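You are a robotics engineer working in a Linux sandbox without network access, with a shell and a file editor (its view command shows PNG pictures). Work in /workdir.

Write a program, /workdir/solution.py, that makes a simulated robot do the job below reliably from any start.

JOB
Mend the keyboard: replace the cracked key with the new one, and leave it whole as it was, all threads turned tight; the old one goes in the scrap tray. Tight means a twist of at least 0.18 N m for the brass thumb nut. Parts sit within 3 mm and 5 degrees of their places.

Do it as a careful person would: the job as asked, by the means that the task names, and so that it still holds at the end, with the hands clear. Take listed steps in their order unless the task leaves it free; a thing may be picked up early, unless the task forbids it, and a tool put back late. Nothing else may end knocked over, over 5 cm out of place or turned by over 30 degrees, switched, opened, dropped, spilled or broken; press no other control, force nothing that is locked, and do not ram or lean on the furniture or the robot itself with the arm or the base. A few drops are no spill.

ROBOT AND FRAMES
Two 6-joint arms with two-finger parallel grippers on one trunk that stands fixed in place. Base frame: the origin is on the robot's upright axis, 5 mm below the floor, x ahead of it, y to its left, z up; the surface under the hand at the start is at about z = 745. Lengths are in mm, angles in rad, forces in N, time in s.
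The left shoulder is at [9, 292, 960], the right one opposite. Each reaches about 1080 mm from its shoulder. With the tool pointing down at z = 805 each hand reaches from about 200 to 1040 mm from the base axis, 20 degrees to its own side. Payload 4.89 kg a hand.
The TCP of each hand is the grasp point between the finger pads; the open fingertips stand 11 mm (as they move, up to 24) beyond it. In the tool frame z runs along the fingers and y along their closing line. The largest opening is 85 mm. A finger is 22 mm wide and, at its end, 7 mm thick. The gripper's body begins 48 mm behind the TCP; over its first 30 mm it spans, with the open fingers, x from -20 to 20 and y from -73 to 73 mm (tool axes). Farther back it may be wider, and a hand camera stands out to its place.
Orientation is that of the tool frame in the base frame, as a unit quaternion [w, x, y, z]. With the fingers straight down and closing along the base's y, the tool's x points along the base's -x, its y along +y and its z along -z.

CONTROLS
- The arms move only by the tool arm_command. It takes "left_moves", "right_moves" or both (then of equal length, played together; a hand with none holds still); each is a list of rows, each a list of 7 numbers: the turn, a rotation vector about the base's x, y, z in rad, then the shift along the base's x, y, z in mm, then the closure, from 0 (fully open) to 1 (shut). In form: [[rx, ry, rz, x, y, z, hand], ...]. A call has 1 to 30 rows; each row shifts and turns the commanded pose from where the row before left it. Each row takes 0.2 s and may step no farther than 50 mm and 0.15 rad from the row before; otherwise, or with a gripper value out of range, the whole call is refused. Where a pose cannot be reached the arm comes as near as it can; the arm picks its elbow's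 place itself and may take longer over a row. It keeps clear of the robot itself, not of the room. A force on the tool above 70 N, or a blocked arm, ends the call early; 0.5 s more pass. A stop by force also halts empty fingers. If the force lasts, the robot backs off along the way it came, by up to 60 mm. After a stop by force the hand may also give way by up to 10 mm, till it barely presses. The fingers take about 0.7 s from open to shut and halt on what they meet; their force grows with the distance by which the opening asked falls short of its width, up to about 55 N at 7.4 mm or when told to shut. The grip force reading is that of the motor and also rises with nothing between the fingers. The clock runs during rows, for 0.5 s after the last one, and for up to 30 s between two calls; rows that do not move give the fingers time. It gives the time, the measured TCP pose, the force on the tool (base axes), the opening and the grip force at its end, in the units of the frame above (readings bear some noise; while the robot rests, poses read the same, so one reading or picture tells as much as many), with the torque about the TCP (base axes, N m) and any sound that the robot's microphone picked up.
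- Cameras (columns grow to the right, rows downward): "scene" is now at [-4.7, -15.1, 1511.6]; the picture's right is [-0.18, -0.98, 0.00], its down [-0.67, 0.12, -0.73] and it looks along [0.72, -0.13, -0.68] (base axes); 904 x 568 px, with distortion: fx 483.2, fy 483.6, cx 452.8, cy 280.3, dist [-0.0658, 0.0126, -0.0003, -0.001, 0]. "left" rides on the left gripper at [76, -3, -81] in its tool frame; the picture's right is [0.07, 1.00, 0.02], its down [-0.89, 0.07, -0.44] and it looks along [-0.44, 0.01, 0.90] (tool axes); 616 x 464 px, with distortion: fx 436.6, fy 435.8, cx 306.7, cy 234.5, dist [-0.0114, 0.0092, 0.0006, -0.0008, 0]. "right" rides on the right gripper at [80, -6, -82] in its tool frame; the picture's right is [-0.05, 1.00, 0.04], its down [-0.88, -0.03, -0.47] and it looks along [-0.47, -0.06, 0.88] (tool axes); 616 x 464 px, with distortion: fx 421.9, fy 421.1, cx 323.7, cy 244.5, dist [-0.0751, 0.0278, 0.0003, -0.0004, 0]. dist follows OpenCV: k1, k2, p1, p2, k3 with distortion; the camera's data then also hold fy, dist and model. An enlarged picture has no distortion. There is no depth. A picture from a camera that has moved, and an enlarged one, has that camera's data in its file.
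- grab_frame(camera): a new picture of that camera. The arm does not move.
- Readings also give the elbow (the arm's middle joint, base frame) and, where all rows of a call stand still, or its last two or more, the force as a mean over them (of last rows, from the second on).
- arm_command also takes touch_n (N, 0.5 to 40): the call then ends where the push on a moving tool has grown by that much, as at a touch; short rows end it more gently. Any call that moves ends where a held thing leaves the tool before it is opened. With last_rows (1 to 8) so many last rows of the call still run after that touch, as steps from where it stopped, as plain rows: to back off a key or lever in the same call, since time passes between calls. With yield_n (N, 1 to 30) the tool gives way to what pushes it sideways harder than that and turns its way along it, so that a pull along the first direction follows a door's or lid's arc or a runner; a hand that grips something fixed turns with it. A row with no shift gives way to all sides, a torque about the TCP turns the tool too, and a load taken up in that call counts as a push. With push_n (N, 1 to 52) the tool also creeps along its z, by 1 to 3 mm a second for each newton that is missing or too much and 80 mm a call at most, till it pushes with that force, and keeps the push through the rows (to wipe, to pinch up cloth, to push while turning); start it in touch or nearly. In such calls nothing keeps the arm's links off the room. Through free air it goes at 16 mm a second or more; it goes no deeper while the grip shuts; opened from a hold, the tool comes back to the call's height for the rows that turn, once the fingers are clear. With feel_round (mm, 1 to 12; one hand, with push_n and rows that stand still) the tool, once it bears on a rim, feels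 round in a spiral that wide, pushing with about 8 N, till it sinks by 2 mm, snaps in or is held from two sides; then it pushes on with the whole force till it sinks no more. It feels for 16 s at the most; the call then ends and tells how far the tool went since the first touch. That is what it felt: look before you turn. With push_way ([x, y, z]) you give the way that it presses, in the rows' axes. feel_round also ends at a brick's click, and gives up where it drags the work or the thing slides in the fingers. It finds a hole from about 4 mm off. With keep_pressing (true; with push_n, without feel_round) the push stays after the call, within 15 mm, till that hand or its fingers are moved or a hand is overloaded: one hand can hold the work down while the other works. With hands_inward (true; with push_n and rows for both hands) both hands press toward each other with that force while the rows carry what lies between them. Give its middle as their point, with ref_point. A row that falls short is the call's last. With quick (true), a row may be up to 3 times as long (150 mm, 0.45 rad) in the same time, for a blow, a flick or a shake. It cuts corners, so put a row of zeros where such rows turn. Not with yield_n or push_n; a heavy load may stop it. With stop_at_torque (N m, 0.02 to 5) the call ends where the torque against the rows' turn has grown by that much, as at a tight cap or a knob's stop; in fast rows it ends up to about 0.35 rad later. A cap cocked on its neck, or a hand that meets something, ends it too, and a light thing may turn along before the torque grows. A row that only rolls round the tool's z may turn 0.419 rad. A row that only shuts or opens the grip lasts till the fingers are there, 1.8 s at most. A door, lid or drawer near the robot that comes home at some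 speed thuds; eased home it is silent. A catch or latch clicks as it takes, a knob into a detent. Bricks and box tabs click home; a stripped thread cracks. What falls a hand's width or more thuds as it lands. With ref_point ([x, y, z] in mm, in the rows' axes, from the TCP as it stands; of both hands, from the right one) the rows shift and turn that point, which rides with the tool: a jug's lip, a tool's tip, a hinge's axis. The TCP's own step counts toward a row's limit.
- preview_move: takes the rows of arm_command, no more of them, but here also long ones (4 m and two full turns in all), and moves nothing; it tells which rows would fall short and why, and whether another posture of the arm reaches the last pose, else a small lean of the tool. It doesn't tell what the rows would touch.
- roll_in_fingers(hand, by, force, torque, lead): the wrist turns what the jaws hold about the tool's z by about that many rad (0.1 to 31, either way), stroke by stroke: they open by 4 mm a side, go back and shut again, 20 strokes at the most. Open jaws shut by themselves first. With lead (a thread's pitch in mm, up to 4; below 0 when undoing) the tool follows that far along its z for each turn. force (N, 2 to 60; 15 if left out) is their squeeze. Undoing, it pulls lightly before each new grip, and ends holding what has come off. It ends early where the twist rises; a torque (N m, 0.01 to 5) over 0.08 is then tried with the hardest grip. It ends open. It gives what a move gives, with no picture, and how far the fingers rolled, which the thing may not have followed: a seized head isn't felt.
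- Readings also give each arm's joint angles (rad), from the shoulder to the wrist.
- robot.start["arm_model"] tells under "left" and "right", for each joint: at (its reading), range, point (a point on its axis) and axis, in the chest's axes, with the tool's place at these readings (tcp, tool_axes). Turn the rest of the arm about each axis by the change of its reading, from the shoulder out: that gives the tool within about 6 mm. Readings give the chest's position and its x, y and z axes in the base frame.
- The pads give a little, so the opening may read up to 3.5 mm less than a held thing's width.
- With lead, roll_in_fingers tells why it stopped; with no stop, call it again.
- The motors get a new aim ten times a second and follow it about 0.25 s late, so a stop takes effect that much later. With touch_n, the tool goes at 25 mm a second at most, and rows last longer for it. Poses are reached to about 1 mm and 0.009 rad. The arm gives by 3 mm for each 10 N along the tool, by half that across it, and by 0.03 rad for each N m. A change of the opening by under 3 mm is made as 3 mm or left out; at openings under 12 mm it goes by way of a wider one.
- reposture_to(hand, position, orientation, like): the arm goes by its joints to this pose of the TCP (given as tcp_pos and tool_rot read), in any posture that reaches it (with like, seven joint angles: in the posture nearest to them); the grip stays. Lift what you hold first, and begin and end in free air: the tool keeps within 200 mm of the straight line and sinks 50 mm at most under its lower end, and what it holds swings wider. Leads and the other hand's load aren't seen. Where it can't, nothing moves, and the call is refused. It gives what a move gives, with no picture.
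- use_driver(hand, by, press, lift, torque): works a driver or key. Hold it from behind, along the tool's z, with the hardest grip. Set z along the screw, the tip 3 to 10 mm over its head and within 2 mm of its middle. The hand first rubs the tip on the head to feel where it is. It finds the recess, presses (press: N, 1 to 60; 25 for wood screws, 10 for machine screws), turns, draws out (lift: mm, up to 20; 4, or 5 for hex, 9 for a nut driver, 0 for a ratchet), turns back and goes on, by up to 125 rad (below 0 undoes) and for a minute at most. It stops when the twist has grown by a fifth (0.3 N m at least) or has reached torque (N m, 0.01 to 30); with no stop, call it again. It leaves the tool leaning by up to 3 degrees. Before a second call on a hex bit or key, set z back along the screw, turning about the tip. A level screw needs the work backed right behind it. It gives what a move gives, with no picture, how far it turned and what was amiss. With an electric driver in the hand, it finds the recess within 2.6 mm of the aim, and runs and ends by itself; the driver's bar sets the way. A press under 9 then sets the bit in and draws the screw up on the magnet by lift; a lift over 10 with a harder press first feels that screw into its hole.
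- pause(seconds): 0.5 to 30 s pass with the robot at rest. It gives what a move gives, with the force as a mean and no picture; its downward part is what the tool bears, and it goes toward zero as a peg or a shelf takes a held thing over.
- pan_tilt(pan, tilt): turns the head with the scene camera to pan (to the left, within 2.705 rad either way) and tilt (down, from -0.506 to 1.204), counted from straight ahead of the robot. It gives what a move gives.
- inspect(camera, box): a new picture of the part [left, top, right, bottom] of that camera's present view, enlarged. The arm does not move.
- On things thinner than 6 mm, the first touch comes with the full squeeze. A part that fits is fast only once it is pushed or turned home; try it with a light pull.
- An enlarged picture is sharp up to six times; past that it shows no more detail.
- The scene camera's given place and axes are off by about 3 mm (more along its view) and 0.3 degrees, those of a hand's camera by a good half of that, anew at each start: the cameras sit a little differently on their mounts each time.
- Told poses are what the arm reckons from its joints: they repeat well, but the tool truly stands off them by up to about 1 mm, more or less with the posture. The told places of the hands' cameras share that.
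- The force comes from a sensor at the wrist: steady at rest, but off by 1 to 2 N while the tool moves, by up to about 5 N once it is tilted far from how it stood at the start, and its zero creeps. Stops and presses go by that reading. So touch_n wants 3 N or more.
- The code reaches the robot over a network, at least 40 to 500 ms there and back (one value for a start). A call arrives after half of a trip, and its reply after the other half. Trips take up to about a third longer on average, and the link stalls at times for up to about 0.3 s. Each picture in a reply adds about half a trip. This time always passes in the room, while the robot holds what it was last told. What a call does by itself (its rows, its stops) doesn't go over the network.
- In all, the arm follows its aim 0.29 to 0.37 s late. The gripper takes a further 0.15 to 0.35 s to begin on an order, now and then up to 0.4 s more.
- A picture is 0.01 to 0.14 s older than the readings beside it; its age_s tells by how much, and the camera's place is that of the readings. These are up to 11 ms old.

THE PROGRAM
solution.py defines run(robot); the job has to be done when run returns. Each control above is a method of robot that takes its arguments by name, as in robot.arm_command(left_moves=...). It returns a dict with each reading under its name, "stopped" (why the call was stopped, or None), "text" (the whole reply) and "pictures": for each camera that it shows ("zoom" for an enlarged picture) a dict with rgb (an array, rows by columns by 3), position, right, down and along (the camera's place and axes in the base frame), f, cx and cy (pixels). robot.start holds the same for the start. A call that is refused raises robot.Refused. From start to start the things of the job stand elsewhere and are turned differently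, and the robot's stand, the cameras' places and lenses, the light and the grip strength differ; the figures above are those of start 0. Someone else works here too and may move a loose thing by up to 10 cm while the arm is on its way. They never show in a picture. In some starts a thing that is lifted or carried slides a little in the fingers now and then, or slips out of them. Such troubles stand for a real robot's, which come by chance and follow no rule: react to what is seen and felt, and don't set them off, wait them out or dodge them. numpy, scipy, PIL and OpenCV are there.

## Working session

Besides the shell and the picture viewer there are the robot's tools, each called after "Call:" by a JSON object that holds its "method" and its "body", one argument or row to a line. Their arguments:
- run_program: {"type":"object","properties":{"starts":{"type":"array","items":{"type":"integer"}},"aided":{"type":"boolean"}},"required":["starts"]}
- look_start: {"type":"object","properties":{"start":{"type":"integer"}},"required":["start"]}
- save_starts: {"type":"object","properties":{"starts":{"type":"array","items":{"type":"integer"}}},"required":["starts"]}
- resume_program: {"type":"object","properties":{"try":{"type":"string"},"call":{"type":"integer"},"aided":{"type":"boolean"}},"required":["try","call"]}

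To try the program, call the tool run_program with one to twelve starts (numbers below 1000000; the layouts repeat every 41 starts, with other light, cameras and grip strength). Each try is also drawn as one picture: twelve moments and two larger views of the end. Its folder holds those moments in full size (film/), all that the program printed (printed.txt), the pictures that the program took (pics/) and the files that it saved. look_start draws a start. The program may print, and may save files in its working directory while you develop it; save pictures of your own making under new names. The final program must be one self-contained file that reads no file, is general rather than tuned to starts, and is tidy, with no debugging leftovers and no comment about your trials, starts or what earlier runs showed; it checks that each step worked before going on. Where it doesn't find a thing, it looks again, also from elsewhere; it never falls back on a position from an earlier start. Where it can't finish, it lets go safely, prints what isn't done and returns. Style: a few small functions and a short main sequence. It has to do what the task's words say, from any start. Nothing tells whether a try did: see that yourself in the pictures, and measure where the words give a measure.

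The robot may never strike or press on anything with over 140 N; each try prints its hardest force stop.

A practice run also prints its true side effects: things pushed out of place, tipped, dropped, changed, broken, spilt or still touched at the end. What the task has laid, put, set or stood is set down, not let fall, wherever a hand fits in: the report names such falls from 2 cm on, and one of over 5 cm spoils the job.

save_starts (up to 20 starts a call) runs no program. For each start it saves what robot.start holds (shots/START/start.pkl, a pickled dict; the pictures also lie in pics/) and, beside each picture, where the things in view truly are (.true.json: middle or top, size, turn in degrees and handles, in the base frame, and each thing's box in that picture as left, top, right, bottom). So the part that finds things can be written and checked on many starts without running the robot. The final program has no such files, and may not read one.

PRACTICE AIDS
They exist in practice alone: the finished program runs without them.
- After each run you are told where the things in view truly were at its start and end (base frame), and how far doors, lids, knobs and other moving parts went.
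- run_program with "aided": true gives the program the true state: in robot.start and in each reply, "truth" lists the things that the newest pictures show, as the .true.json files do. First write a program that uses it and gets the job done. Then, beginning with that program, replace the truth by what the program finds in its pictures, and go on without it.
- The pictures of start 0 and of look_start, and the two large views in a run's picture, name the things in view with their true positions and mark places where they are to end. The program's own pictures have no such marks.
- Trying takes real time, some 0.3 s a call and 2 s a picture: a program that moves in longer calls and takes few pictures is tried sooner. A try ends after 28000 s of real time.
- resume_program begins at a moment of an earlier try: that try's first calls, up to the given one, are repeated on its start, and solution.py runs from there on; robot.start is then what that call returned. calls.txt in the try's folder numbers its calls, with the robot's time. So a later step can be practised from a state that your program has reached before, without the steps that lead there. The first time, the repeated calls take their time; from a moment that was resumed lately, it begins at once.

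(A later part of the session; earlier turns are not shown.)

Call:
{"method": "run_program", "body": {
  "starts": [859,851,860,847,857,822,828,833,838,843,825,854],
  "aided": false
}}

```text
start 859: the program ran to its end; ended at 1479 s after 349 calls; force stops 0; side effects: none; picture: runs/057_start859/film.png
truly, at the start (base frame, mm): c piano key middle [867.0, -318.0, 780.0], turned 82.0 degrees; c sharp piano key middle [842.0, -305.0, 780.0], turned 82.0 degrees; new key middle [919.0, -85.0, 743.0], turned -12.0 degrees; d sharp piano key middle [846.0, -276.0, 780.0], turned 82.0 degrees; e piano key middle [874.0, -270.0, 780.0], turned 82.0 degrees; f piano key middle [878.0, -246.0, 780.0], turned 82.0 degrees; f sharp piano key middle [853.0, -234.0, 780.0], turned 82.0 degrees; g piano key middle [881.0, -222.0, 780.0], turned 82.0 degrees; g sharp piano key middle [857.0, -207.0, 780.0], turned 82.0 degrees; a piano key middle [885.0, -198.0, 780.0], turned 82.0 degrees; a sharp piano key middle [861.0, -179.0, 780.0], turned 82.0 degrees; b piano key middle [888.0, -175.0, 780.0], turned 82.0 degrees; key stop rail middle [800.0, -235.0, 795.0], turned 82.0 degrees; name board middle [896.0, -249.0, 812.0], turned 82.0 degrees; brass thumb nut middle [785.0, -337.0, 808.0], turned 82.0 degrees; brass thumb nut middle [815.0, -133.0, 808.0], turned 82.0 degrees
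truly, at the end (base frame, mm): c piano key middle [867.0, -318.0, 780.0], turned 82.0 degrees; c sharp piano key middle [842.0, -305.0, 780.0], turned 82.0 degrees; new key middle [870.0, -294.0, 780.0], turned 81.0 degrees; d sharp piano key middle [846.0, -276.0, 780.0], turned 82.0 degrees; e piano key middle [874.0, -270.0, 780.0], turned 82.0 degrees; f piano key middle [878.0, -246.0, 780.0], turned 82.0 degrees; f sharp piano key middle [853.0, -234.0, 780.0], turned 82.0 degrees; g piano key middle [881.0, -222.0, 780.0], turned 82.0 degrees; g sharp piano key middle [857.0, -207.0, 780.0], turned 82.0 degrees; a piano key middle [885.0, -198.0, 780.0], turned 82.0 degrees; a sharp piano key middle [861.0, -179.0, 780.0], turned 82.0 degrees; b piano key middle [888.0, -175.0, 780.0], turned 82.0 degrees; key stop rail middle [801.0, -235.0, 795.0], turned 82.0 degrees; name board middle [896.0, -249.0, 812.0], turned 82.0 degrees; brass thumb nut middle [785.0, -337.0, 808.0], turned 55.0 degrees; brass thumb nut middle [815.0, -133.0, 808.0], turned 39.0 degrees
The thumb nut bore a twist of 0.43 N m.
The thumb nut bore a twist of 0.38 N m.
The keyboard is mended.

start 851: the program ran to its end; ended at 1961 s after 575 calls; force stops 0; side effects: none; picture: runs/057_start851/film.png
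truly, at the start (base frame, mm): c piano key middle [910.0, -73.0, 795.0], turned 96.0 degrees; c sharp piano key middle [882.0, -65.0, 795.0], turned 96.0 degrees; new key middle [828.0, 149.0, 765.0], turned -83.0 degrees; d sharp piano key middle [879.0, -36.0, 795.0], turned 96.0 degrees; e piano key middle [905.0, -23.0, 795.0], turned 96.0 degrees; f piano key middle [903.0, 1.0, 795.0], turned 96.0 degrees; f sharp piano key middle [875.0, 7.0, 795.0], turned 96.0 degrees; g piano key middle [900.0, 26.0, 795.0], turned 96.0 degrees; g sharp piano key middle [872.0, 36.0, 795.0], turned 96.0 degrees; a piano key middle [898.0, 50.0, 795.0], turned 96.0 degrees; a sharp piano key middle [869.0, 64.0, 795.0], turned 96.0 degrees; b piano key middle [895.0, 75.0, 795.0], turned 96.0 degrees; key stop rail middle [823.0, -6.0, 811.0], turned 96.0 degrees; name board middle [922.0, 3.0, 828.0], turned 96.0 degrees; brass thumb nut middle [834.0, -111.0, 824.0], turned 96.0 degrees; brass thumb nut middle [813.0, 98.0, 824.0], turned 96.0 degrees
truly, at the end (base frame, mm): c piano key middle [910.0, -73.0, 795.0], turned 96.0 degrees; c sharp piano key middle [882.0, -65.0, 795.0], turned 96.0 degrees; new key middle [907.0, -49.0, 795.0], turned 96.0 degrees; d sharp piano key middle [879.0, -36.0, 795.0], turned 96.0 degrees; e piano key middle [905.0, -23.0, 795.0], turned 96.0 degrees; f piano key middle [903.0, 1.0, 795.0], turned 96.0 degrees; f sharp piano key middle [875.0, 7.0, 795.0], turned 96.0 degrees; g piano key middle [900.0, 26.0, 795.0], turned 96.0 degrees; g sharp piano key middle [872.0, 36.0, 795.0], turned 96.0 degrees; a piano key middle [898.0, 50.0, 795.0], turned 96.0 degrees; a sharp piano key middle [869.0, 64.0, 795.0], turned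 96.0 degrees; b piano key middle [895.0, 75.0, 795.0], turned 96.0 degrees; key stop rail middle [824.0, -6.0, 811.0], turned 96.0 degrees; name board middle [922.0, 3.0, 828.0], turned 96.0 degrees; brass thumb nut middle [834.0, -111.0, 824.0], turned 148.0 degrees; brass thumb nut middle [813.0, 98.0, 824.0], turned -103.0 degrees
Mishap: the thumb nut slipped out of the fingers.
The thumb nut bore a twist of 0.29 N m.
The thumb nut bore a twist of 0.31 N m.
The thumb nut bore a twist of 0.28 N m.
The thumb nut bore a twist of 0.31 N m.
The keyboard is mended.

start 860: the program ran to its end; ended at 1532 s after 319 calls; force stops 0; side effects: none; picture: runs/057_start860/film.png
truly, at the start (base frame, mm): c piano key middle [811.0, -36.0, 788.0], turned 100.0 degrees; c sharp piano key middle [782.0, -31.0, 789.0], turned 100.0 degrees; new key middle [759.0, 238.0, 763.0], turned 82.0 degrees; d sharp piano key middle [777.0, -1.0, 789.0], turned 100.0 degrees; e piano key middle [802.0, 14.0, 788.0], turned 100.0 degrees; f piano key middle [798.0, 39.0, 788.0], turned 100.0 degrees; f sharp piano key middle [769.0, 43.0, 789.0], turned 100.0 degrees; g piano key middle [793.0, 64.0, 788.0], turned 100.0 degrees; g sharp piano key middle [763.0, 71.0, 789.0], turned 100.0 degrees; a piano key middle [788.0, 88.0, 788.0], turned 100.0 degrees; a sharp piano key middle [758.0, 99.0, 789.0], turned 100.0 degrees; b piano key middle [784.0, 113.0, 788.0], turned 100.0 degrees; key stop rail middle [717.0, 24.0, 804.0], turned 100.0 degrees; name board middle [817.0, 42.0, 822.0], turned 100.0 degrees; brass thumb nut middle [737.0, -82.0, 818.0], turned 100.0 degrees; brass thumb nut middle [698.0, 130.0, 818.0], turned 100.0 degrees
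truly, at the end (base frame, mm): c piano key middle [811.0, -36.0, 788.0], turned 100.0 degrees; c sharp piano key middle [782.0, -31.0, 789.0], turned 101.0 degrees; new key middle [807.0, -11.0, 788.0], turned 101.0 degrees; d sharp piano key middle [777.0, -1.0, 789.0], turned 100.0 degrees; e piano key middle [802.0, 14.0, 788.0], turned 100.0 degrees; f piano key middle [798.0, 39.0, 788.0], turned 100.0 degrees; f sharp piano key middle [769.0, 43.0, 789.0], turned 100.0 degrees; g piano key middle [793.0, 64.0, 788.0], turned 100.0 degrees; g sharp piano key middle [763.0, 71.0, 789.0], turned 100.0 degrees; a piano key middle [788.0, 89.0, 788.0], turned 100.0 degrees; a sharp piano key middle [758.0, 99.0, 789.0], turned 100.0 degrees; b piano key middle [784.0, 113.0, 788.0], turned 100.0 degrees; key stop rail middle [718.0, 24.0, 804.0], turned 100.0 degrees; name board middle [817.0, 43.0, 822.0], turned 100.0 degrees; brass thumb nut middle [737.0, -82.0, 818.0], turned 82.0 degrees; brass thumb nut middle [698.0, 130.0, 818.0], turned -87.0 degrees
Mishap: the stop rail slipped out of the fingers.
The thumb nut bore a twist of 0.39 N m.
The thumb nut bore a twist of 0.44 N m.
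The keyboard is mended.

start 847: the program ran to its end; ended at 1258 s after 472 calls; force stops 0; side effects: none; picture: runs/057_start847/film.png
truly, at the start (base frame, mm): c piano key middle [834.0, 152.0, 776.0], turned -90.0 degrees; c sharp piano key middle [859.0, 143.0, 776.0], turned -90.0 degrees; new key middle [807.0, -93.0, 757.0], turned -102.0 degrees; d sharp piano key middle [859.0, 115.0, 776.0], turned -90.0 degrees; e piano key middle [834.0, 106.0, 776.0], turned -90.0 degrees; f piano key middle [833.0, 84.0, 776.0], turned -90.0 degrees; f sharp piano key middle [858.0, 75.0, 776.0], turned -90.0 degrees; g piano key middle [833.0, 61.0, 776.0], turned -90.0 degrees; g sharp piano key middle [858.0, 49.0, 776.0], turned -90.0 degrees; a piano key middle [833.0, 38.0, 776.0], turned -90.0 degrees; a sharp piano key middle [858.0, 23.0, 776.0], turned -90.0 degrees; b piano key middle [833.0, 15.0, 776.0], turned -90.0 degrees; key stop rail middle [907.0, 83.0, 790.0], turned -90.0 degrees; name board middle [816.0, 84.0, 806.0], turned -90.0 degrees; brass thumb nut middle [908.0, 180.0, 803.0], turned -90.0 degrees; brass thumb nut middle [906.0, -14.0, 803.0], turned -90.0 degrees
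truly, at the end (base frame, mm): c piano key middle [834.0, 152.0, 776.0], turned -90.0 degrees; c sharp piano key middle [859.0, 143.0, 776.0], turned -90.0 degrees; new key middle [807.0, -93.0, 757.0], turned -102.0 degrees; d sharp piano key middle [859.0, 115.0, 776.0], turned -90.0 degrees; e piano key middle [834.0, 106.0, 776.0], turned -90.0 degrees; f piano key middle [833.0, 84.0, 776.0], turned -90.0 degrees; f sharp piano key middle [858.0, 75.0, 776.0], turned -90.0 degrees; g piano key middle [833.0, 61.0, 776.0], turned -90.0 degrees; g sharp piano key middle [858.0, 49.0, 776.0], turned -90.0 degrees; a piano key middle [833.0, 38.0, 776.0], turned -90.0 degrees; a sharp piano key middle [858.0, 23.0, 776.0], turned -90.0 degrees; b piano key middle [833.0, 15.0, 776.0], turned -90.0 degrees; key stop rail middle [907.0, 83.0, 790.0], turned -90.0 degrees; name board middle [738.0, 422.0, 754.0], turned -90.0 degrees; brass thumb nut middle [737.0, 261.0, 739.0], turned 91.0 degrees; brass thumb nut middle [906.0, -14.0, 808.0], turned -68.0 degrees
Mishap: the fingers missed the thumb nut.
Mishap: the fingers missed the thumb nut.
Mishap: the fingers missed the thumb nut.
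Mishap: the thumb nut is stuck.
Mishap: the thumb nut is stuck.
Mishap: the thumb nut is stuck.
Mishap: the thumb nut is stuck.
Mishap: the thumb nut is stuck.
Mishap: the thumb nut is stuck.
Mishap: the thumb nut is stuck.
Mishap: the thumb nut is stuck.
Mishap: the fingers missed the thumb nut.
Stopped: the fingers missed the thumb nut. Not done: take off the thumb nut, take off the stop rail, scrap the cracked key, put on the new key, put on the stop rail, put on the thumb nut, put on the thumb nut, put on the name board

start 857: the program ran to its end; ended at 1565 s after 367 calls; force stops 0; side effects: none; picture: runs/057_start857/film.png
truly, at the start (base frame, mm): c piano key middle [938.0, -251.0, 790.0], turned 88.0 degrees; c sharp piano key middle [913.0, -241.0, 790.0], turned 88.0 degrees; new key middle [984.0, -9.0, 767.0], turned 75.0 degrees; d sharp piano key middle [913.0, -212.0, 790.0], turned 88.0 degrees; e piano key middle [940.0, -204.0, 790.0], turned 88.0 degrees; f piano key middle [941.0, -180.0, 790.0], turned 88.0 degrees; f sharp piano key middle [915.0, -170.0, 790.0], turned 88.0 degrees; g piano key middle [941.0, -156.0, 790.0], turned 88.0 degrees; g sharp piano key middle [916.0, -143.0, 790.0], turned 88.0 degrees; a piano key middle [942.0, -132.0, 790.0], turned 88.0 degrees; a sharp piano key middle [917.0, -116.0, 790.0], turned 88.0 degrees; b piano key middle [943.0, -109.0, 790.0], turned 88.0 degrees; key stop rail middle [864.0, -177.0, 805.0], turned 88.0 degrees; name board middle [959.0, -180.0, 821.0], turned 88.0 degrees; brass thumb nut middle [861.0, -278.0, 818.0], turned 88.0 degrees; brass thumb nut middle [868.0, -76.0, 818.0], turned 88.0 degrees
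truly, at the end (base frame, mm): c piano key middle [938.0, -251.0, 790.0], turned 88.0 degrees; c sharp piano key middle [913.0, -241.0, 790.0], turned 88.0 degrees; new key middle [939.0, -227.0, 790.0], turned 88.0 degrees; d sharp piano key middle [913.0, -212.0, 790.0], turned 88.0 degrees; e piano key middle [940.0, -204.0, 790.0], turned 88.0 degrees; f piano key middle [941.0, -180.0, 790.0], turned 88.0 degrees; f sharp piano key middle [915.0, -170.0, 790.0], turned 88.0 degrees; g piano key middle [941.0, -156.0, 790.0], turned 88.0 degrees; g sharp piano key middle [916.0, -143.0, 790.0], turned 88.0 degrees; a piano key middle [942.0, -132.0, 790.0], turned 88.0 degrees; a sharp piano key middle [917.0, -116.0, 790.0], turned 88.0 degrees; b piano key middle [943.0, -109.0, 790.0], turned 88.0 degrees; key stop rail middle [865.0, -178.0, 805.0], turned 88.0 degrees; name board middle [959.0, -181.0, 821.0], turned 88.0 degrees; brass thumb nut middle [861.0, -278.0, 818.0], turned 58.0 degrees; brass thumb nut middle [868.0, -76.0, 818.0], turned 50.0 degrees
The thumb nut bore a twist of 0.40 N m.
The thumb nut bore a twist of 0.39 N m.
The keyboard is mended.

start 822: the program ran to its end; ended at 1556 s after 333 calls; force stops 0; side effects: none; picture: runs/057_start822/film.png
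truly, at the start (base frame, mm): c piano key middle [488.0, 159.0, 792.0], turned -79.0 degrees; c sharp piano key middle [517.0, 154.0, 792.0], turned -79.0 degrees; new key middle [540.0, -94.0, 759.0], turned 103.0 degrees; d sharp piano key middle [522.0, 124.0, 792.0], turned -79.0 degrees; e piano key middle [497.0, 109.0, 792.0], turned -79.0 degrees; f piano key middle [502.0, 85.0, 792.0], turned -79.0 degrees; f sharp piano key middle [530.0, 81.0, 792.0], turned -79.0 degrees; g piano key middle [506.0, 60.0, 792.0], turned -79.0 degrees; g sharp piano key middle [536.0, 52.0, 792.0], turned -79.0 degrees; a piano key middle [511.0, 35.0, 792.0], turned -79.0 degrees; a sharp piano key middle [541.0, 24.0, 792.0], turned -79.0 degrees; b piano key middle [515.0, 10.0, 792.0], turned -79.0 degrees; key stop rail middle [581.0, 99.0, 808.0], turned -79.0 degrees; name board middle [482.0, 81.0, 825.0], turned -79.0 degrees; brass thumb nut middle [562.0, 205.0, 822.0], turned -79.0 degrees; brass thumb nut middle [601.0, -6.0, 822.0], turned -79.0 degrees
truly, at the end (base frame, mm): c piano key middle [488.0, 159.0, 792.0], turned -79.0 degrees; c sharp piano key middle [517.0, 154.0, 792.0], turned -79.0 degrees; new key middle [492.0, 134.0, 792.0], turned -79.0 degrees; d sharp piano key middle [522.0, 124.0, 792.0], turned -79.0 degrees; e piano key middle [497.0, 109.0, 792.0], turned -79.0 degrees; f piano key middle [502.0, 85.0, 792.0], turned -79.0 degrees; f sharp piano key middle [530.0, 81.0, 792.0], turned -79.0 degrees; g piano key middle [506.0, 60.0, 792.0], turned -79.0 degrees; g sharp piano key middle [536.0, 52.0, 792.0], turned -79.0 degrees; a piano key middle [511.0, 35.0, 792.0], turned -79.0 degrees; a sharp piano key middle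 [541.0, 24.0, 792.0], turned -79.0 degrees; b piano key middle [515.0, 10.0, 792.0], turned -79.0 degrees; key stop rail middle [581.0, 99.0, 808.0], turned -79.0 degrees; name board middle [482.0, 81.0, 825.0], turned -79.0 degrees; brass thumb nut middle [562.0, 205.0, 822.0], turned 13.0 degrees; brass thumb nut middle [601.0, -6.0, 822.0], turned 26.0 degrees
Mishap: the fingers missed the stop rail.
The thumb nut bore a twist of 0.39 N m.
The thumb nut bore a twist of 0.38 N m.
The keyboard is mended.

start 828: the program ran to its end; ended at 1450 s after 322 calls; force stops 0; side effects: none; picture: runs/057_start828/film.png
truly, at the start (base frame, mm): c piano key middle [635.0, 215.0, 791.0], turned -102.0 degrees; c sharp piano key middle [657.0, 202.0, 792.0], turned -102.0 degrees; new key middle [690.0, -31.0, 774.0], turned 69.0 degrees; d sharp piano key middle [651.0, 175.0, 792.0], turned -102.0 degrees; e piano key middle [625.0, 172.0, 791.0], turned -102.0 degrees; f piano key middle [621.0, 150.0, 791.0], turned -102.0 degrees; f sharp piano key middle [643.0, 137.0, 792.0], turned -102.0 degrees; g piano key middle [616.0, 128.0, 791.0], turned -102.0 degrees; g sharp piano key middle [638.0, 112.0, 792.0], turned -102.0 degrees; a piano key middle [612.0, 106.0, 791.0], turned -102.0 degrees; a sharp piano key middle [633.0, 87.0, 792.0], turned -102.0 degrees; b piano key middle [607.0, 84.0, 791.0], turned -102.0 degrees; key stop rail middle [691.0, 135.0, 806.0], turned -102.0 degrees; name board middle [604.0, 153.0, 821.0], turned -102.0 degrees; brass thumb nut middle [711.0, 228.0, 818.0], turned -102.0 degrees; brass thumb nut middle [672.0, 41.0, 818.0], turned -102.0 degrees
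truly, at the end (base frame, mm): c piano key middle [635.0, 215.0, 791.0], turned -102.0 degrees; c sharp piano key middle [657.0, 202.0, 792.0], turned -102.0 degrees; new key middle [630.0, 193.0, 791.0], turned -102.0 degrees; d sharp piano key middle [651.0, 175.0, 792.0], turned -102.0 degrees; e piano key middle [625.0, 171.0, 791.0], turned -102.0 degrees; f piano key middle [621.0, 150.0, 791.0], turned -102.0 degrees; f sharp piano key middle [643.0, 137.0, 792.0], turned -102.0 degrees; g piano key middle [616.0, 128.0, 791.0], turned -102.0 degrees; g sharp piano key middle [638.0, 112.0, 792.0], turned -102.0 degrees; a piano key middle [612.0, 106.0, 791.0], turned -102.0 degrees; a sharp piano key middle [633.0, 87.0, 792.0], turned -102.0 degrees; b piano key middle [607.0, 84.0, 791.0], turned -102.0 degrees; key stop rail middle [691.0, 135.0, 806.0], turned -102.0 degrees; name board middle [604.0, 154.0, 821.0], turned -102.0 degrees; brass thumb nut middle [711.0, 228.0, 818.0], turned 122.0 degrees; brass thumb nut middle [672.0, 41.0, 818.0], turned 115.0 degrees
The thumb nut bore a twist of 0.39 N m.
The thumb nut bore a twist of 0.39 N m.
The keyboard is mended.

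start 833: the program ran to its end; ended at 1408 s after 325 calls; force stops 0; side effects: none; picture: runs/057_start833/film.png
truly, at the start (base frame, mm): c piano key middle [610.0, 246.0, 780.0], turned -79.0 degrees; c sharp piano key middle [637.0, 242.0, 780.0], turned -79.0 degrees; new key middle [645.0, -17.0, 762.0], turned 107.0 degrees; d sharp piano key middle [642.0, 215.0, 780.0], turned -79.0 degrees; e piano key middle [619.0, 201.0, 780.0], turned -79.0 degrees; f piano key middle [624.0, 178.0, 780.0], turned -79.0 degrees; f sharp piano key middle [650.0, 175.0, 780.0], turned -79.0 degrees; g piano key middle [628.0, 155.0, 780.0], turned -79.0 degrees; g sharp piano key middle [655.0, 149.0, 780.0], turned -79.0 degrees; a piano key middle [633.0, 132.0, 780.0], turned -79.0 degrees; a sharp piano key middle [660.0, 122.0, 780.0], turned -79.0 degrees; b piano key middle [637.0, 109.0, 780.0], turned -79.0 degrees; key stop rail middle [697.0, 192.0, 794.0], turned -79.0 degrees; name board middle [606.0, 174.0, 811.0], turned -79.0 degrees; brass thumb nut middle [678.0, 289.0, 807.0], turned -79.0 degrees; brass thumb nut middle [716.0, 95.0, 807.0], turned -79.0 degrees
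truly, at the end (base frame, mm): c piano key middle [610.0, 246.0, 780.0], turned -79.0 degrees; c sharp piano key middle [637.0, 242.0, 780.0], turned -79.0 degrees; new key middle [615.0, 223.0, 780.0], turned -79.0 degrees; d sharp piano key middle [642.0, 215.0, 780.0], turned -79.0 degrees; e piano key middle [619.0, 201.0, 780.0], turned -79.0 degrees; f piano key middle [624.0, 178.0, 780.0], turned -79.0 degrees; f sharp piano key middle [650.0, 175.0, 780.0], turned -79.0 degrees; g piano key middle [628.0, 155.0, 780.0], turned -79.0 degrees; g sharp piano key middle [655.0, 149.0, 780.0], turned -79.0 degrees; a piano key middle [633.0, 132.0, 780.0], turned -79.0 degrees; a sharp piano key middle [660.0, 122.0, 780.0], turned -79.0 degrees; b piano key middle [637.0, 109.0, 780.0], turned -79.0 degrees; key stop rail middle [697.0, 192.0, 794.0], turned -79.0 degrees; name board middle [605.0, 175.0, 811.0], turned -79.0 degrees; brass thumb nut middle [678.0, 289.0, 807.0], turned 117.0 degrees; brass thumb nut middle [716.0, 95.0, 807.0], turned -73.0 degrees
The thumb nut bore a twist of 0.38 N m.
The thumb nut bore a twist of 0.40 N m.
The keyboard is mended.

start 838: the program ran to its end; ended at 1317 s after 315 calls; force stops 0; side effects: none; picture: runs/057_start838/film.png
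truly, at the start (base frame, mm): c piano key middle [839.0, -266.0, 782.0], turned 76.0 degrees; c sharp piano key middle [816.0, -250.0, 782.0], turned 76.0 degrees; new key middle [868.0, -22.0, 764.0], turned 67.0 degrees; d sharp piano key middle [823.0, -223.0, 782.0], turned 76.0 degrees; e piano key middle [850.0, -220.0, 782.0], turned 76.0 degrees; f piano key middle [856.0, -197.0, 782.0], turned 76.0 degrees; f sharp piano key middle [833.0, -182.0, 782.0], turned 76.0 degrees; g piano key middle [862.0, -174.0, 782.0], turned 76.0 degrees; g sharp piano key middle [840.0, -156.0, 782.0], turned 76.0 degrees; a piano key middle [868.0, -151.0, 782.0], turned 76.0 degrees; a sharp piano key middle [846.0, -130.0, 782.0], turned 76.0 degrees; b piano key middle [874.0, -128.0, 782.0], turned 76.0 degrees; key stop rail middle [782.0, -178.0, 797.0], turned 76.0 degrees; name board middle [874.0, -202.0, 814.0], turned 76.0 degrees; brass thumb nut middle [757.0, -276.0, 810.0], turned 76.0 degrees; brass thumb nut middle [807.0, -80.0, 810.0], turned 76.0 degrees
truly, at the end (base frame, mm): c piano key middle [839.0, -266.0, 782.0], turned 76.0 degrees; c sharp piano key middle [816.0, -250.0, 782.0], turned 76.0 degrees; new key middle [844.0, -243.0, 782.0], turned 76.0 degrees; d sharp piano key middle [823.0, -223.0, 782.0], turned 76.0 degrees; e piano key middle [850.0, -220.0, 782.0], turned 76.0 degrees; f piano key middle [856.0, -197.0, 782.0], turned 76.0 degrees; f sharp piano key middle [833.0, -182.0, 782.0], turned 76.0 degrees; g piano key middle [862.0, -174.0, 782.0], turned 76.0 degrees; g sharp piano key middle [840.0, -156.0, 782.0], turned 76.0 degrees; a piano key middle [868.0, -151.0, 782.0], turned 76.0 degrees; a sharp piano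 key middle [846.0, -130.0, 782.0], turned 76.0 degrees; b piano key middle [874.0, -128.0, 782.0], turned 76.0 degrees; key stop rail middle [783.0, -178.0, 797.0], turned 76.0 degrees; name board middle [875.0, -202.0, 814.0], turned 76.0 degrees; brass thumb nut middle [757.0, -276.0, 810.0], turned -7.0 degrees; brass thumb nut middle [807.0, -80.0, 810.0], turned -15.0 degrees
The thumb nut bore a twist of 0.45 N m.
The thumb nut bore a twist of 0.42 N m.
The keyboard is mended.

start 843: the program ran to its end; ended at 1277 s after 339 calls; force stops 0; side effects: none; picture: runs/057_start843/film.png
truly, at the start (base frame, mm): c piano key middle [723.0, 111.0, 775.0], turned -80.0 degrees; c sharp piano key middle [749.0, 107.0, 776.0], turned -80.0 degrees; new key middle [738.0, -128.0, 758.0], turned 94.0 degrees; d sharp piano key middle [754.0, 80.0, 776.0], turned -80.0 degrees; e piano key middle [731.0, 67.0, 775.0], turned -80.0 degrees; f piano key middle [735.0, 45.0, 775.0], turned -80.0 degrees; f sharp piano key middle [761.0, 42.0, 776.0], turned -80.0 degrees; g piano key middle [739.0, 23.0, 775.0], turned -80.0 degrees; g sharp piano key middle [765.0, 17.0, 776.0], turned -80.0 degrees; a piano key middle [743.0, 1.0, 775.0], turned -80.0 degrees; a sharp piano key middle [770.0, -8.0, 776.0], turned -80.0 degrees; b piano key middle [747.0, -20.0, 775.0], turned -80.0 degrees; key stop rail middle [806.0, 58.0, 789.0], turned -80.0 degrees; name board middle [718.0, 42.0, 805.0], turned -80.0 degrees; brass thumb nut middle [789.0, 151.0, 802.0], turned -80.0 degrees; brass thumb nut middle [823.0, -35.0, 802.0], turned -80.0 degrees
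truly, at the end (base frame, mm): c piano key middle [723.0, 111.0, 775.0], turned -80.0 degrees; c sharp piano key middle [749.0, 107.0, 776.0], turned -79.0 degrees; new key middle [728.0, 89.0, 775.0], turned -80.0 degrees; d sharp piano key middle [754.0, 80.0, 776.0], turned -79.0 degrees; e piano key middle [731.0, 67.0, 775.0], turned -79.0 degrees; f piano key middle [735.0, 45.0, 775.0], turned -80.0 degrees; f sharp piano key middle [761.0, 42.0, 776.0], turned -80.0 degrees; g piano key middle [739.0, 23.0, 775.0], turned -80.0 degrees; g sharp piano key middle [765.0, 17.0, 776.0], turned -80.0 degrees; a piano key middle [743.0, 1.0, 775.0], turned -80.0 degrees; a sharp piano key middle [770.0, -8.0, 776.0], turned -80.0 degrees; b piano key middle [747.0, -20.0, 775.0], turned -80.0 degrees; key stop rail middle [805.0, 58.0, 789.0], turned -80.0 degrees; name board middle [718.0, 43.0, 805.0], turned -80.0 degrees; brass thumb nut middle [789.0, 151.0, 802.0], turned -67.0 degrees; brass thumb nut middle [823.0, -35.0, 802.0], turned 86.0 degrees
The thumb nut bore a twist of 0.39 N m.
The thumb nut bore a twist of 0.37 N m.
The keyboard is mended.

start 825: the program ran to its end; ended at 1390 s after 302 calls; force stops 0; side effects: none; picture: runs/057_start825/film.png
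truly, at the start (base frame, mm): c piano key middle [562.0, 151.0, 784.0], turned -77.0 degrees; c sharp piano key middle [590.0, 148.0, 785.0], turned -77.0 degrees; new key middle [607.0, -84.0, 753.0], turned -84.0 degrees; d sharp piano key middle [596.0, 120.0, 785.0], turned -77.0 degrees; e piano key middle [572.0, 104.0, 784.0], turned -77.0 degrees; f piano key middle [578.0, 81.0, 784.0], turned -77.0 degrees; f sharp piano key middle [605.0, 78.0, 785.0], turned -77.0 degrees; g piano key middle [583.0, 58.0, 784.0], turned -77.0 degrees; g sharp piano key middle [611.0, 52.0, 785.0], turned -77.0 degrees; a piano key middle [588.0, 34.0, 784.0], turned -77.0 degrees; a sharp piano key middle [617.0, 25.0, 785.0], turned -77.0 degrees; b piano key middle [593.0, 11.0, 784.0], turned -77.0 degrees; key stop rail middle [653.0, 98.0, 799.0], turned -77.0 degrees; name board middle [559.0, 77.0, 816.0], turned -77.0 degrees; brass thumb nut middle [631.0, 198.0, 813.0], turned -77.0 degrees; brass thumb nut middle [676.0, -2.0, 813.0], turned -77.0 degrees
truly, at the end (base frame, mm): c piano key middle [562.0, 151.0, 784.0], turned -77.0 degrees; c sharp piano key middle [590.0, 148.0, 785.0], turned -77.0 degrees; new key middle [567.0, 128.0, 784.0], turned -77.0 degrees; d sharp piano key middle [596.0, 120.0, 785.0], turned -77.0 degrees; e piano key middle [572.0, 104.0, 784.0], turned -77.0 degrees; f piano key middle [578.0, 81.0, 784.0], turned -77.0 degrees; f sharp piano key middle [605.0, 78.0, 785.0], turned -77.0 degrees; g piano key middle [583.0, 58.0, 784.0], turned -77.0 degrees; g sharp piano key middle [611.0, 52.0, 785.0], turned -77.0 degrees; a piano key middle [588.0, 34.0, 784.0], turned -77.0 degrees; a sharp piano key middle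 [617.0, 25.0, 785.0], turned -77.0 degrees; b piano key middle [593.0, 11.0, 784.0], turned -77.0 degrees; key stop rail middle [653.0, 98.0, 799.0], turned -77.0 degrees; name board middle [559.0, 75.0, 816.0], turned -77.0 degrees; brass thumb nut middle [631.0, 198.0, 813.0], turned -139.0 degrees; brass thumb nut middle [676.0, -2.0, 813.0], turned 10.0 degrees
The thumb nut bore a twist of 0.39 N m.
The thumb nut bore a twist of 0.41 N m.
The keyboard is mended.

start 854: the program ran to its end; ended at 1515 s after 355 calls; force stops 0; side effects: none; picture: runs/057_start854/film.png
truly, at the start (base frame, mm): c piano key middle [866.0, -258.0, 786.0], turned 82.0 degrees; c sharp piano key middle [841.0, -244.0, 786.0], turned 82.0 degrees; new key middle [881.0, 16.0, 767.0], turned -74.0 degrees; d sharp piano key middle [844.0, -214.0, 786.0], turned 82.0 degrees; e piano key middle [873.0, -208.0, 786.0], turned 82.0 degrees; f piano key middle [876.0, -183.0, 786.0], turned 82.0 degrees; f sharp piano key middle [850.0, -171.0, 786.0], turned 82.0 degrees; g piano key middle [880.0, -158.0, 786.0], turned 82.0 degrees; g sharp piano key middle [854.0, -142.0, 786.0], turned 82.0 degrees; a piano key middle [883.0, -134.0, 786.0], turned 82.0 degrees; a sharp piano key middle [858.0, -114.0, 786.0], turned 82.0 degrees; b piano key middle [886.0, -109.0, 786.0], turned 82.0 degrees; key stop rail middle [796.0, -173.0, 802.0], turned 82.0 degrees; name board middle [895.0, -186.0, 819.0], turned 82.0 degrees; brass thumb nut middle [782.0, -278.0, 815.0], turned 82.0 degrees; brass thumb nut middle [810.0, -67.0, 815.0], turned 82.0 degrees
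truly, at the end (base frame, mm): c piano key middle [866.0, -258.0, 786.0], turned 82.0 degrees; c sharp piano key middle [841.0, -244.0, 786.0], turned 82.0 degrees; new key middle [870.0, -233.0, 786.0], turned 82.0 degrees; d sharp piano key middle [844.0, -214.0, 786.0], turned 82.0 degrees; e piano key middle [873.0, -208.0, 786.0], turned 82.0 degrees; f piano key middle [876.0, -183.0, 786.0], turned 82.0 degrees; f sharp piano key middle [850.0, -171.0, 786.0], turned 82.0 degrees; g piano key middle [880.0, -158.0, 786.0], turned 82.0 degrees; g sharp piano key middle [854.0, -142.0, 786.0], turned 82.0 degrees; a piano key middle [883.0, -134.0, 786.0], turned 82.0 degrees; a sharp piano key middle [858.0, -114.0, 786.0], turned 82.0 degrees; b piano key middle [886.0, -109.0, 786.0], turned 82.0 degrees; key stop rail middle [797.0, -172.0, 802.0], turned 82.0 degrees; name board middle [896.0, -186.0, 819.0], turned 82.0 degrees; brass thumb nut middle [782.0, -278.0, 815.0], turned 53.0 degrees; brass thumb nut middle [810.0, -67.0, 815.0], turned 46.0 degrees
Mishap: the fingers met something over the stop rail.
The thumb nut bore a twist of 0.39 N m.
The thumb nut bore a twist of 0.39 N m.
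The keyboard is mended.
```

View /workdir/runs/057_start847/film.png

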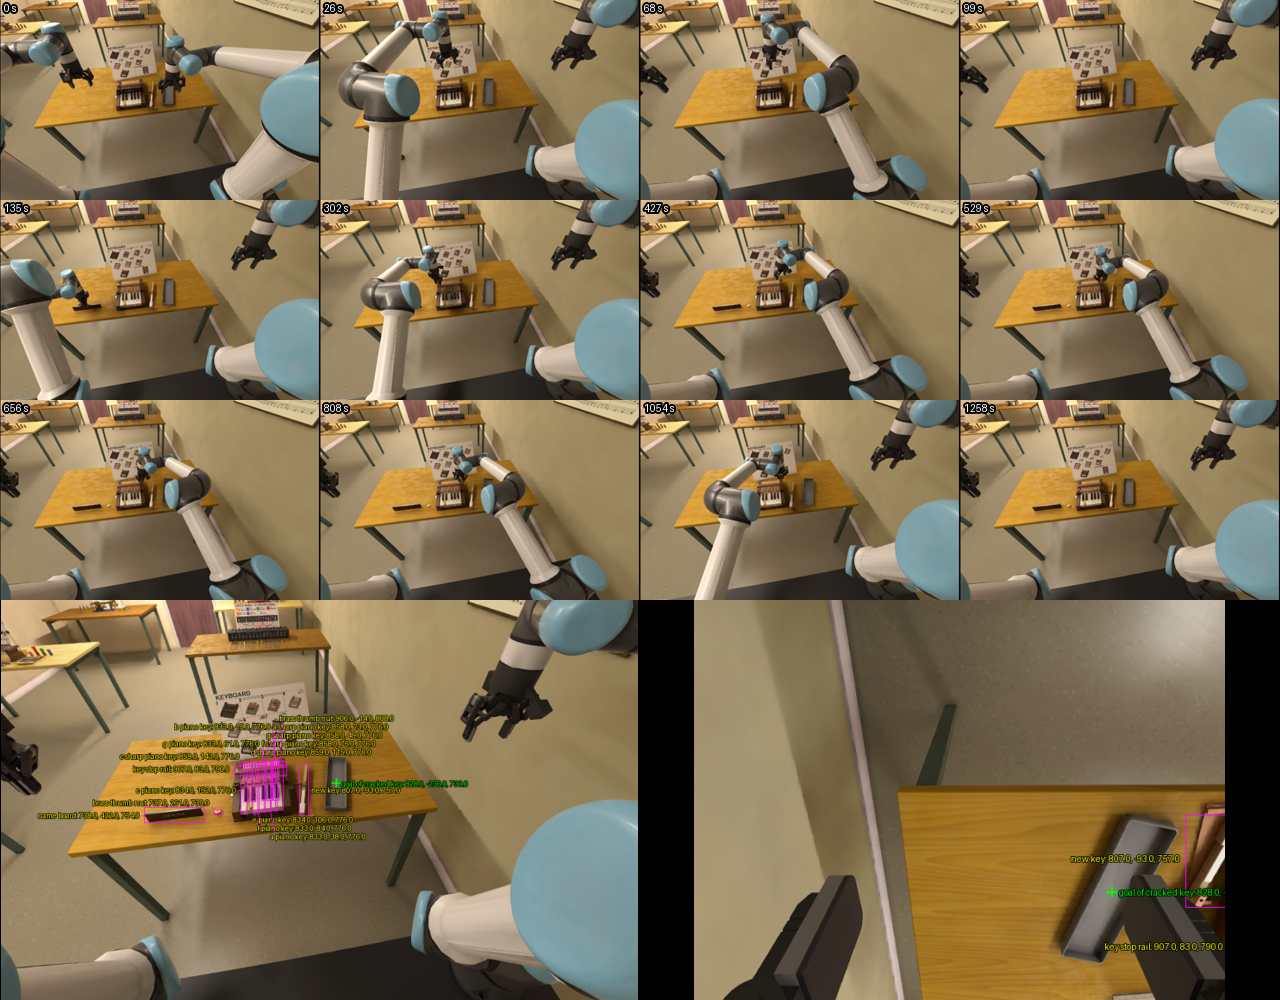

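```bash
cd /workdir && cp solution.py /tmp/solution_057.py && rm -rf /tmp/src_057 && cp -r src /tmp/src_057 && ls runs/057_start847 && wc -l runs/057_start847/calls.txt && sed -n 40,75p runs/057_start847/calls.txt | cut -c1-200; ls runs/057_start847/pics | grep png | tr '\n' ' '
```

```text
calls.txt
film
film.png
pics
printed.txt
solution.py
472 runs/057_start847/calls.txt
40 113.7 s arm_command
41 115.0 s arm_command
42 118.7 s arm_command
43 120.4 s arm_command
44 123.1 s arm_command
45 127.8 s arm_command
46 134.6 s arm_command
47 136.3 s arm_command
48 139.0 s arm_command
49 139.1 s inspect
50 139.2 s inspect
51 146.7 s arm_command
52 148.4 s arm_command
53 148.5 s inspect
54 148.6 s inspect
55 150.2 s arm_command
56 151.5 s arm_command
57 152.8 s arm_command
58 156.5 s arm_command
59 225.8 s roll_in_fingers
60 302.0 s roll_in_fingers
61 334.3 s roll_in_fingers
62 335.6 s arm_command
63 338.3 s arm_command
64 339.8 s arm_command
65 344.5 s arm_command
66 350.3 s arm_command
67 352.0 s arm_command
68 354.9 s arm_command
69 355.0 s inspect
70 355.1 s inspect
71 366.4 s arm_command
72 366.4 s inspect
73 366.6 s inspect
74 370.6 s arm_command
75 372.6 s arm_command
000_left.png 000_right.png 000_scene.png 001_left.png 002_right.png 008_scene.png 009_zoom.png 012_zoom.png 015_zoom.png 018_zoom.png 021_zoom.png 023_zoom.png 026_zoom.png 030_zoom.png 033_zoom.png 036_zoom.png 039_zoom.png 041_zoom.png 044_zoom.png 047_zoom.png 051_zoom.png 052_zoom.png 065_zoom.png 066_zoom.png 070_zoom.png 071_zoom.png 091_zoom.png 092_zoom.png 094_zoom.png 095_zoom.png 112_zoom.png 114_zoom.png 116_zoom.png 120_zoom.png 121_zoom.png 184_zoom.png 187_zoom.png 189_zoom.png 192_zoom.png 193_zoom.png 382_zoom.png 384_zoom.png 386_zoom.png 390_zoom.png 391_zoom.png 408_zoom.png 409_zoom.png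 422_zoom.png 423_zoom.png 436_zoom.png 437_zoom.png 450_zoom.png 451_zoom.png 464_zoom.png 465_zoom.png 478_zoom.png 479_zoom.png 494_zoom.png 495_zoom.png 508_zoom.png 509_zoom.png 
```

```bash
cd /workdir && awk '$1>=71' runs/057_start847/calls.txt | awk '{ if ($4!="arm_command") print $1,$2,$4 }' | tr '\n' ';' | cut -c1-3000; echo; ./build.sh; grep -n '#dev' src/30_arm.py | cut -c1-200
```

```text
72 366.4 inspect;73 366.6 inspect;88 401.4 inspect;90 405.4 inspect;92 409.5 inspect;95 428.8 inspect;96 429.0 inspect;155 554.6 inspect;157 558.6 inspect;159 562.7 inspect;162 583.3 inspect;163 583.4 inspect;342 955.7 inspect;344 959.7 inspect;346 963.8 inspect;350 990.0 inspect;351 990.1 inspect;367 1025.4 inspect;368 1025.6 inspect;380 1055.4 inspect;381 1055.5 inspect;394 1086.7 inspect;395 1086.8 inspect;407 1115.9 inspect;408 1116.0 inspect;421 1146.5 inspect;422 1146.7 inspect;434 1175.6 inspect;435 1175.7 inspect;450 1209.0 inspect;451 1209.2 inspect;463 1238.4 inspect;464 1238.5 inspect;

1250 solution.py
30:        self.force = np.array(reply[self.side + "_ft_force"])  #dev
51:            log('open', before, width, self.width)  #dev
109:        log('lower', round(self.tool[2, 3] - goal[2, 3], 1), self.force, self.width)  #dev
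125:            log('roll', reply['stopped'], reply[self.side + '_tcp_pos'], reply[self.side + '_gripper_width'], {k: v for k, v in reply.items() if 'roll' in k or 'sound' in k})  #dev
```

Call:
{"method": "run_program", "body": {
  "starts": [847],
  "aided": true
}}

```text
start 847: the program ran to its end; ended at 7198 s after 3284 calls; force stops 0; side effects: none; picture: runs/058_start847/film.png
truly, at the start (base frame, mm): c piano key middle [834.0, 152.0, 776.0], turned -90.0 degrees; c sharp piano key middle [859.0, 143.0, 776.0], turned -90.0 degrees; new key middle [807.0, -93.0, 757.0], turned -102.0 degrees; d sharp piano key middle [859.0, 115.0, 776.0], turned -90.0 degrees; e piano key middle [834.0, 106.0, 776.0], turned -90.0 degrees; f piano key middle [833.0, 84.0, 776.0], turned -90.0 degrees; f sharp piano key middle [858.0, 75.0, 776.0], turned -90.0 degrees; g piano key middle [833.0, 61.0, 776.0], turned -90.0 degrees; g sharp piano key middle [858.0, 49.0, 776.0], turned -90.0 degrees; a piano key middle [833.0, 38.0, 776.0], turned -90.0 degrees; a sharp piano key middle [858.0, 23.0, 776.0], turned -90.0 degrees; b piano key middle [833.0, 15.0, 776.0], turned -90.0 degrees; key stop rail middle [907.0, 83.0, 790.0], turned -90.0 degrees; name board middle [816.0, 84.0, 806.0], turned -90.0 degrees; brass thumb nut middle [908.0, 180.0, 803.0], turned -90.0 degrees; brass thumb nut middle [906.0, -14.0, 803.0], turned -90.0 degrees
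truly, at the end (base frame, mm): c piano key middle [834.0, 152.0, 776.0], turned -90.0 degrees; c sharp piano key middle [859.0, 143.0, 776.0], turned -90.0 degrees; new key middle [834.0, 129.0, 776.0], turned -90.0 degrees; d sharp piano key middle [859.0, 115.0, 776.0], turned -90.0 degrees; e piano key middle [834.0, 106.0, 776.0], turned -90.0 degrees; f piano key middle [833.0, 84.0, 776.0], turned -90.0 degrees; f sharp piano key middle [858.0, 75.0, 776.0], turned -90.0 degrees; g piano key middle [833.0, 61.0, 776.0], turned -90.0 degrees; g sharp piano key middle [858.0, 49.0, 776.0], turned -90.0 degrees; a piano key middle [833.0, 38.0, 776.0], turned -90.0 degrees; a sharp piano key middle [858.0, 23.0, 776.0], turned -90.0 degrees; b piano key middle [833.0, 15.0, 776.0], turned -90.0 degrees; key stop rail middle [907.0, 82.0, 790.0], turned -91.0 degrees; name board middle [738.0, 423.0, 754.0], turned -90.0 degrees; brass thumb nut middle [908.0, 180.0, 803.0], turned -104.0 degrees; brass thumb nut middle [715.0, -11.0, 791.0], turned -120.0 degrees
The thumb nut bore a twist of 0.38 N m.
The thumb nut bore a twist of 0.40 N m.
The thumb nut bore a twist of 0.39 N m.
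The thumb nut bore a twist of 0.39 N m.
The thumb nut bore a twist of 0.38 N m.
The thumb nut bore a twist of 0.38 N m.
The thumb nut bore a twist of 0.39 N m.
Stopped: it does not stay in its place. Not done: put on the thumb nut, put on the name board
```

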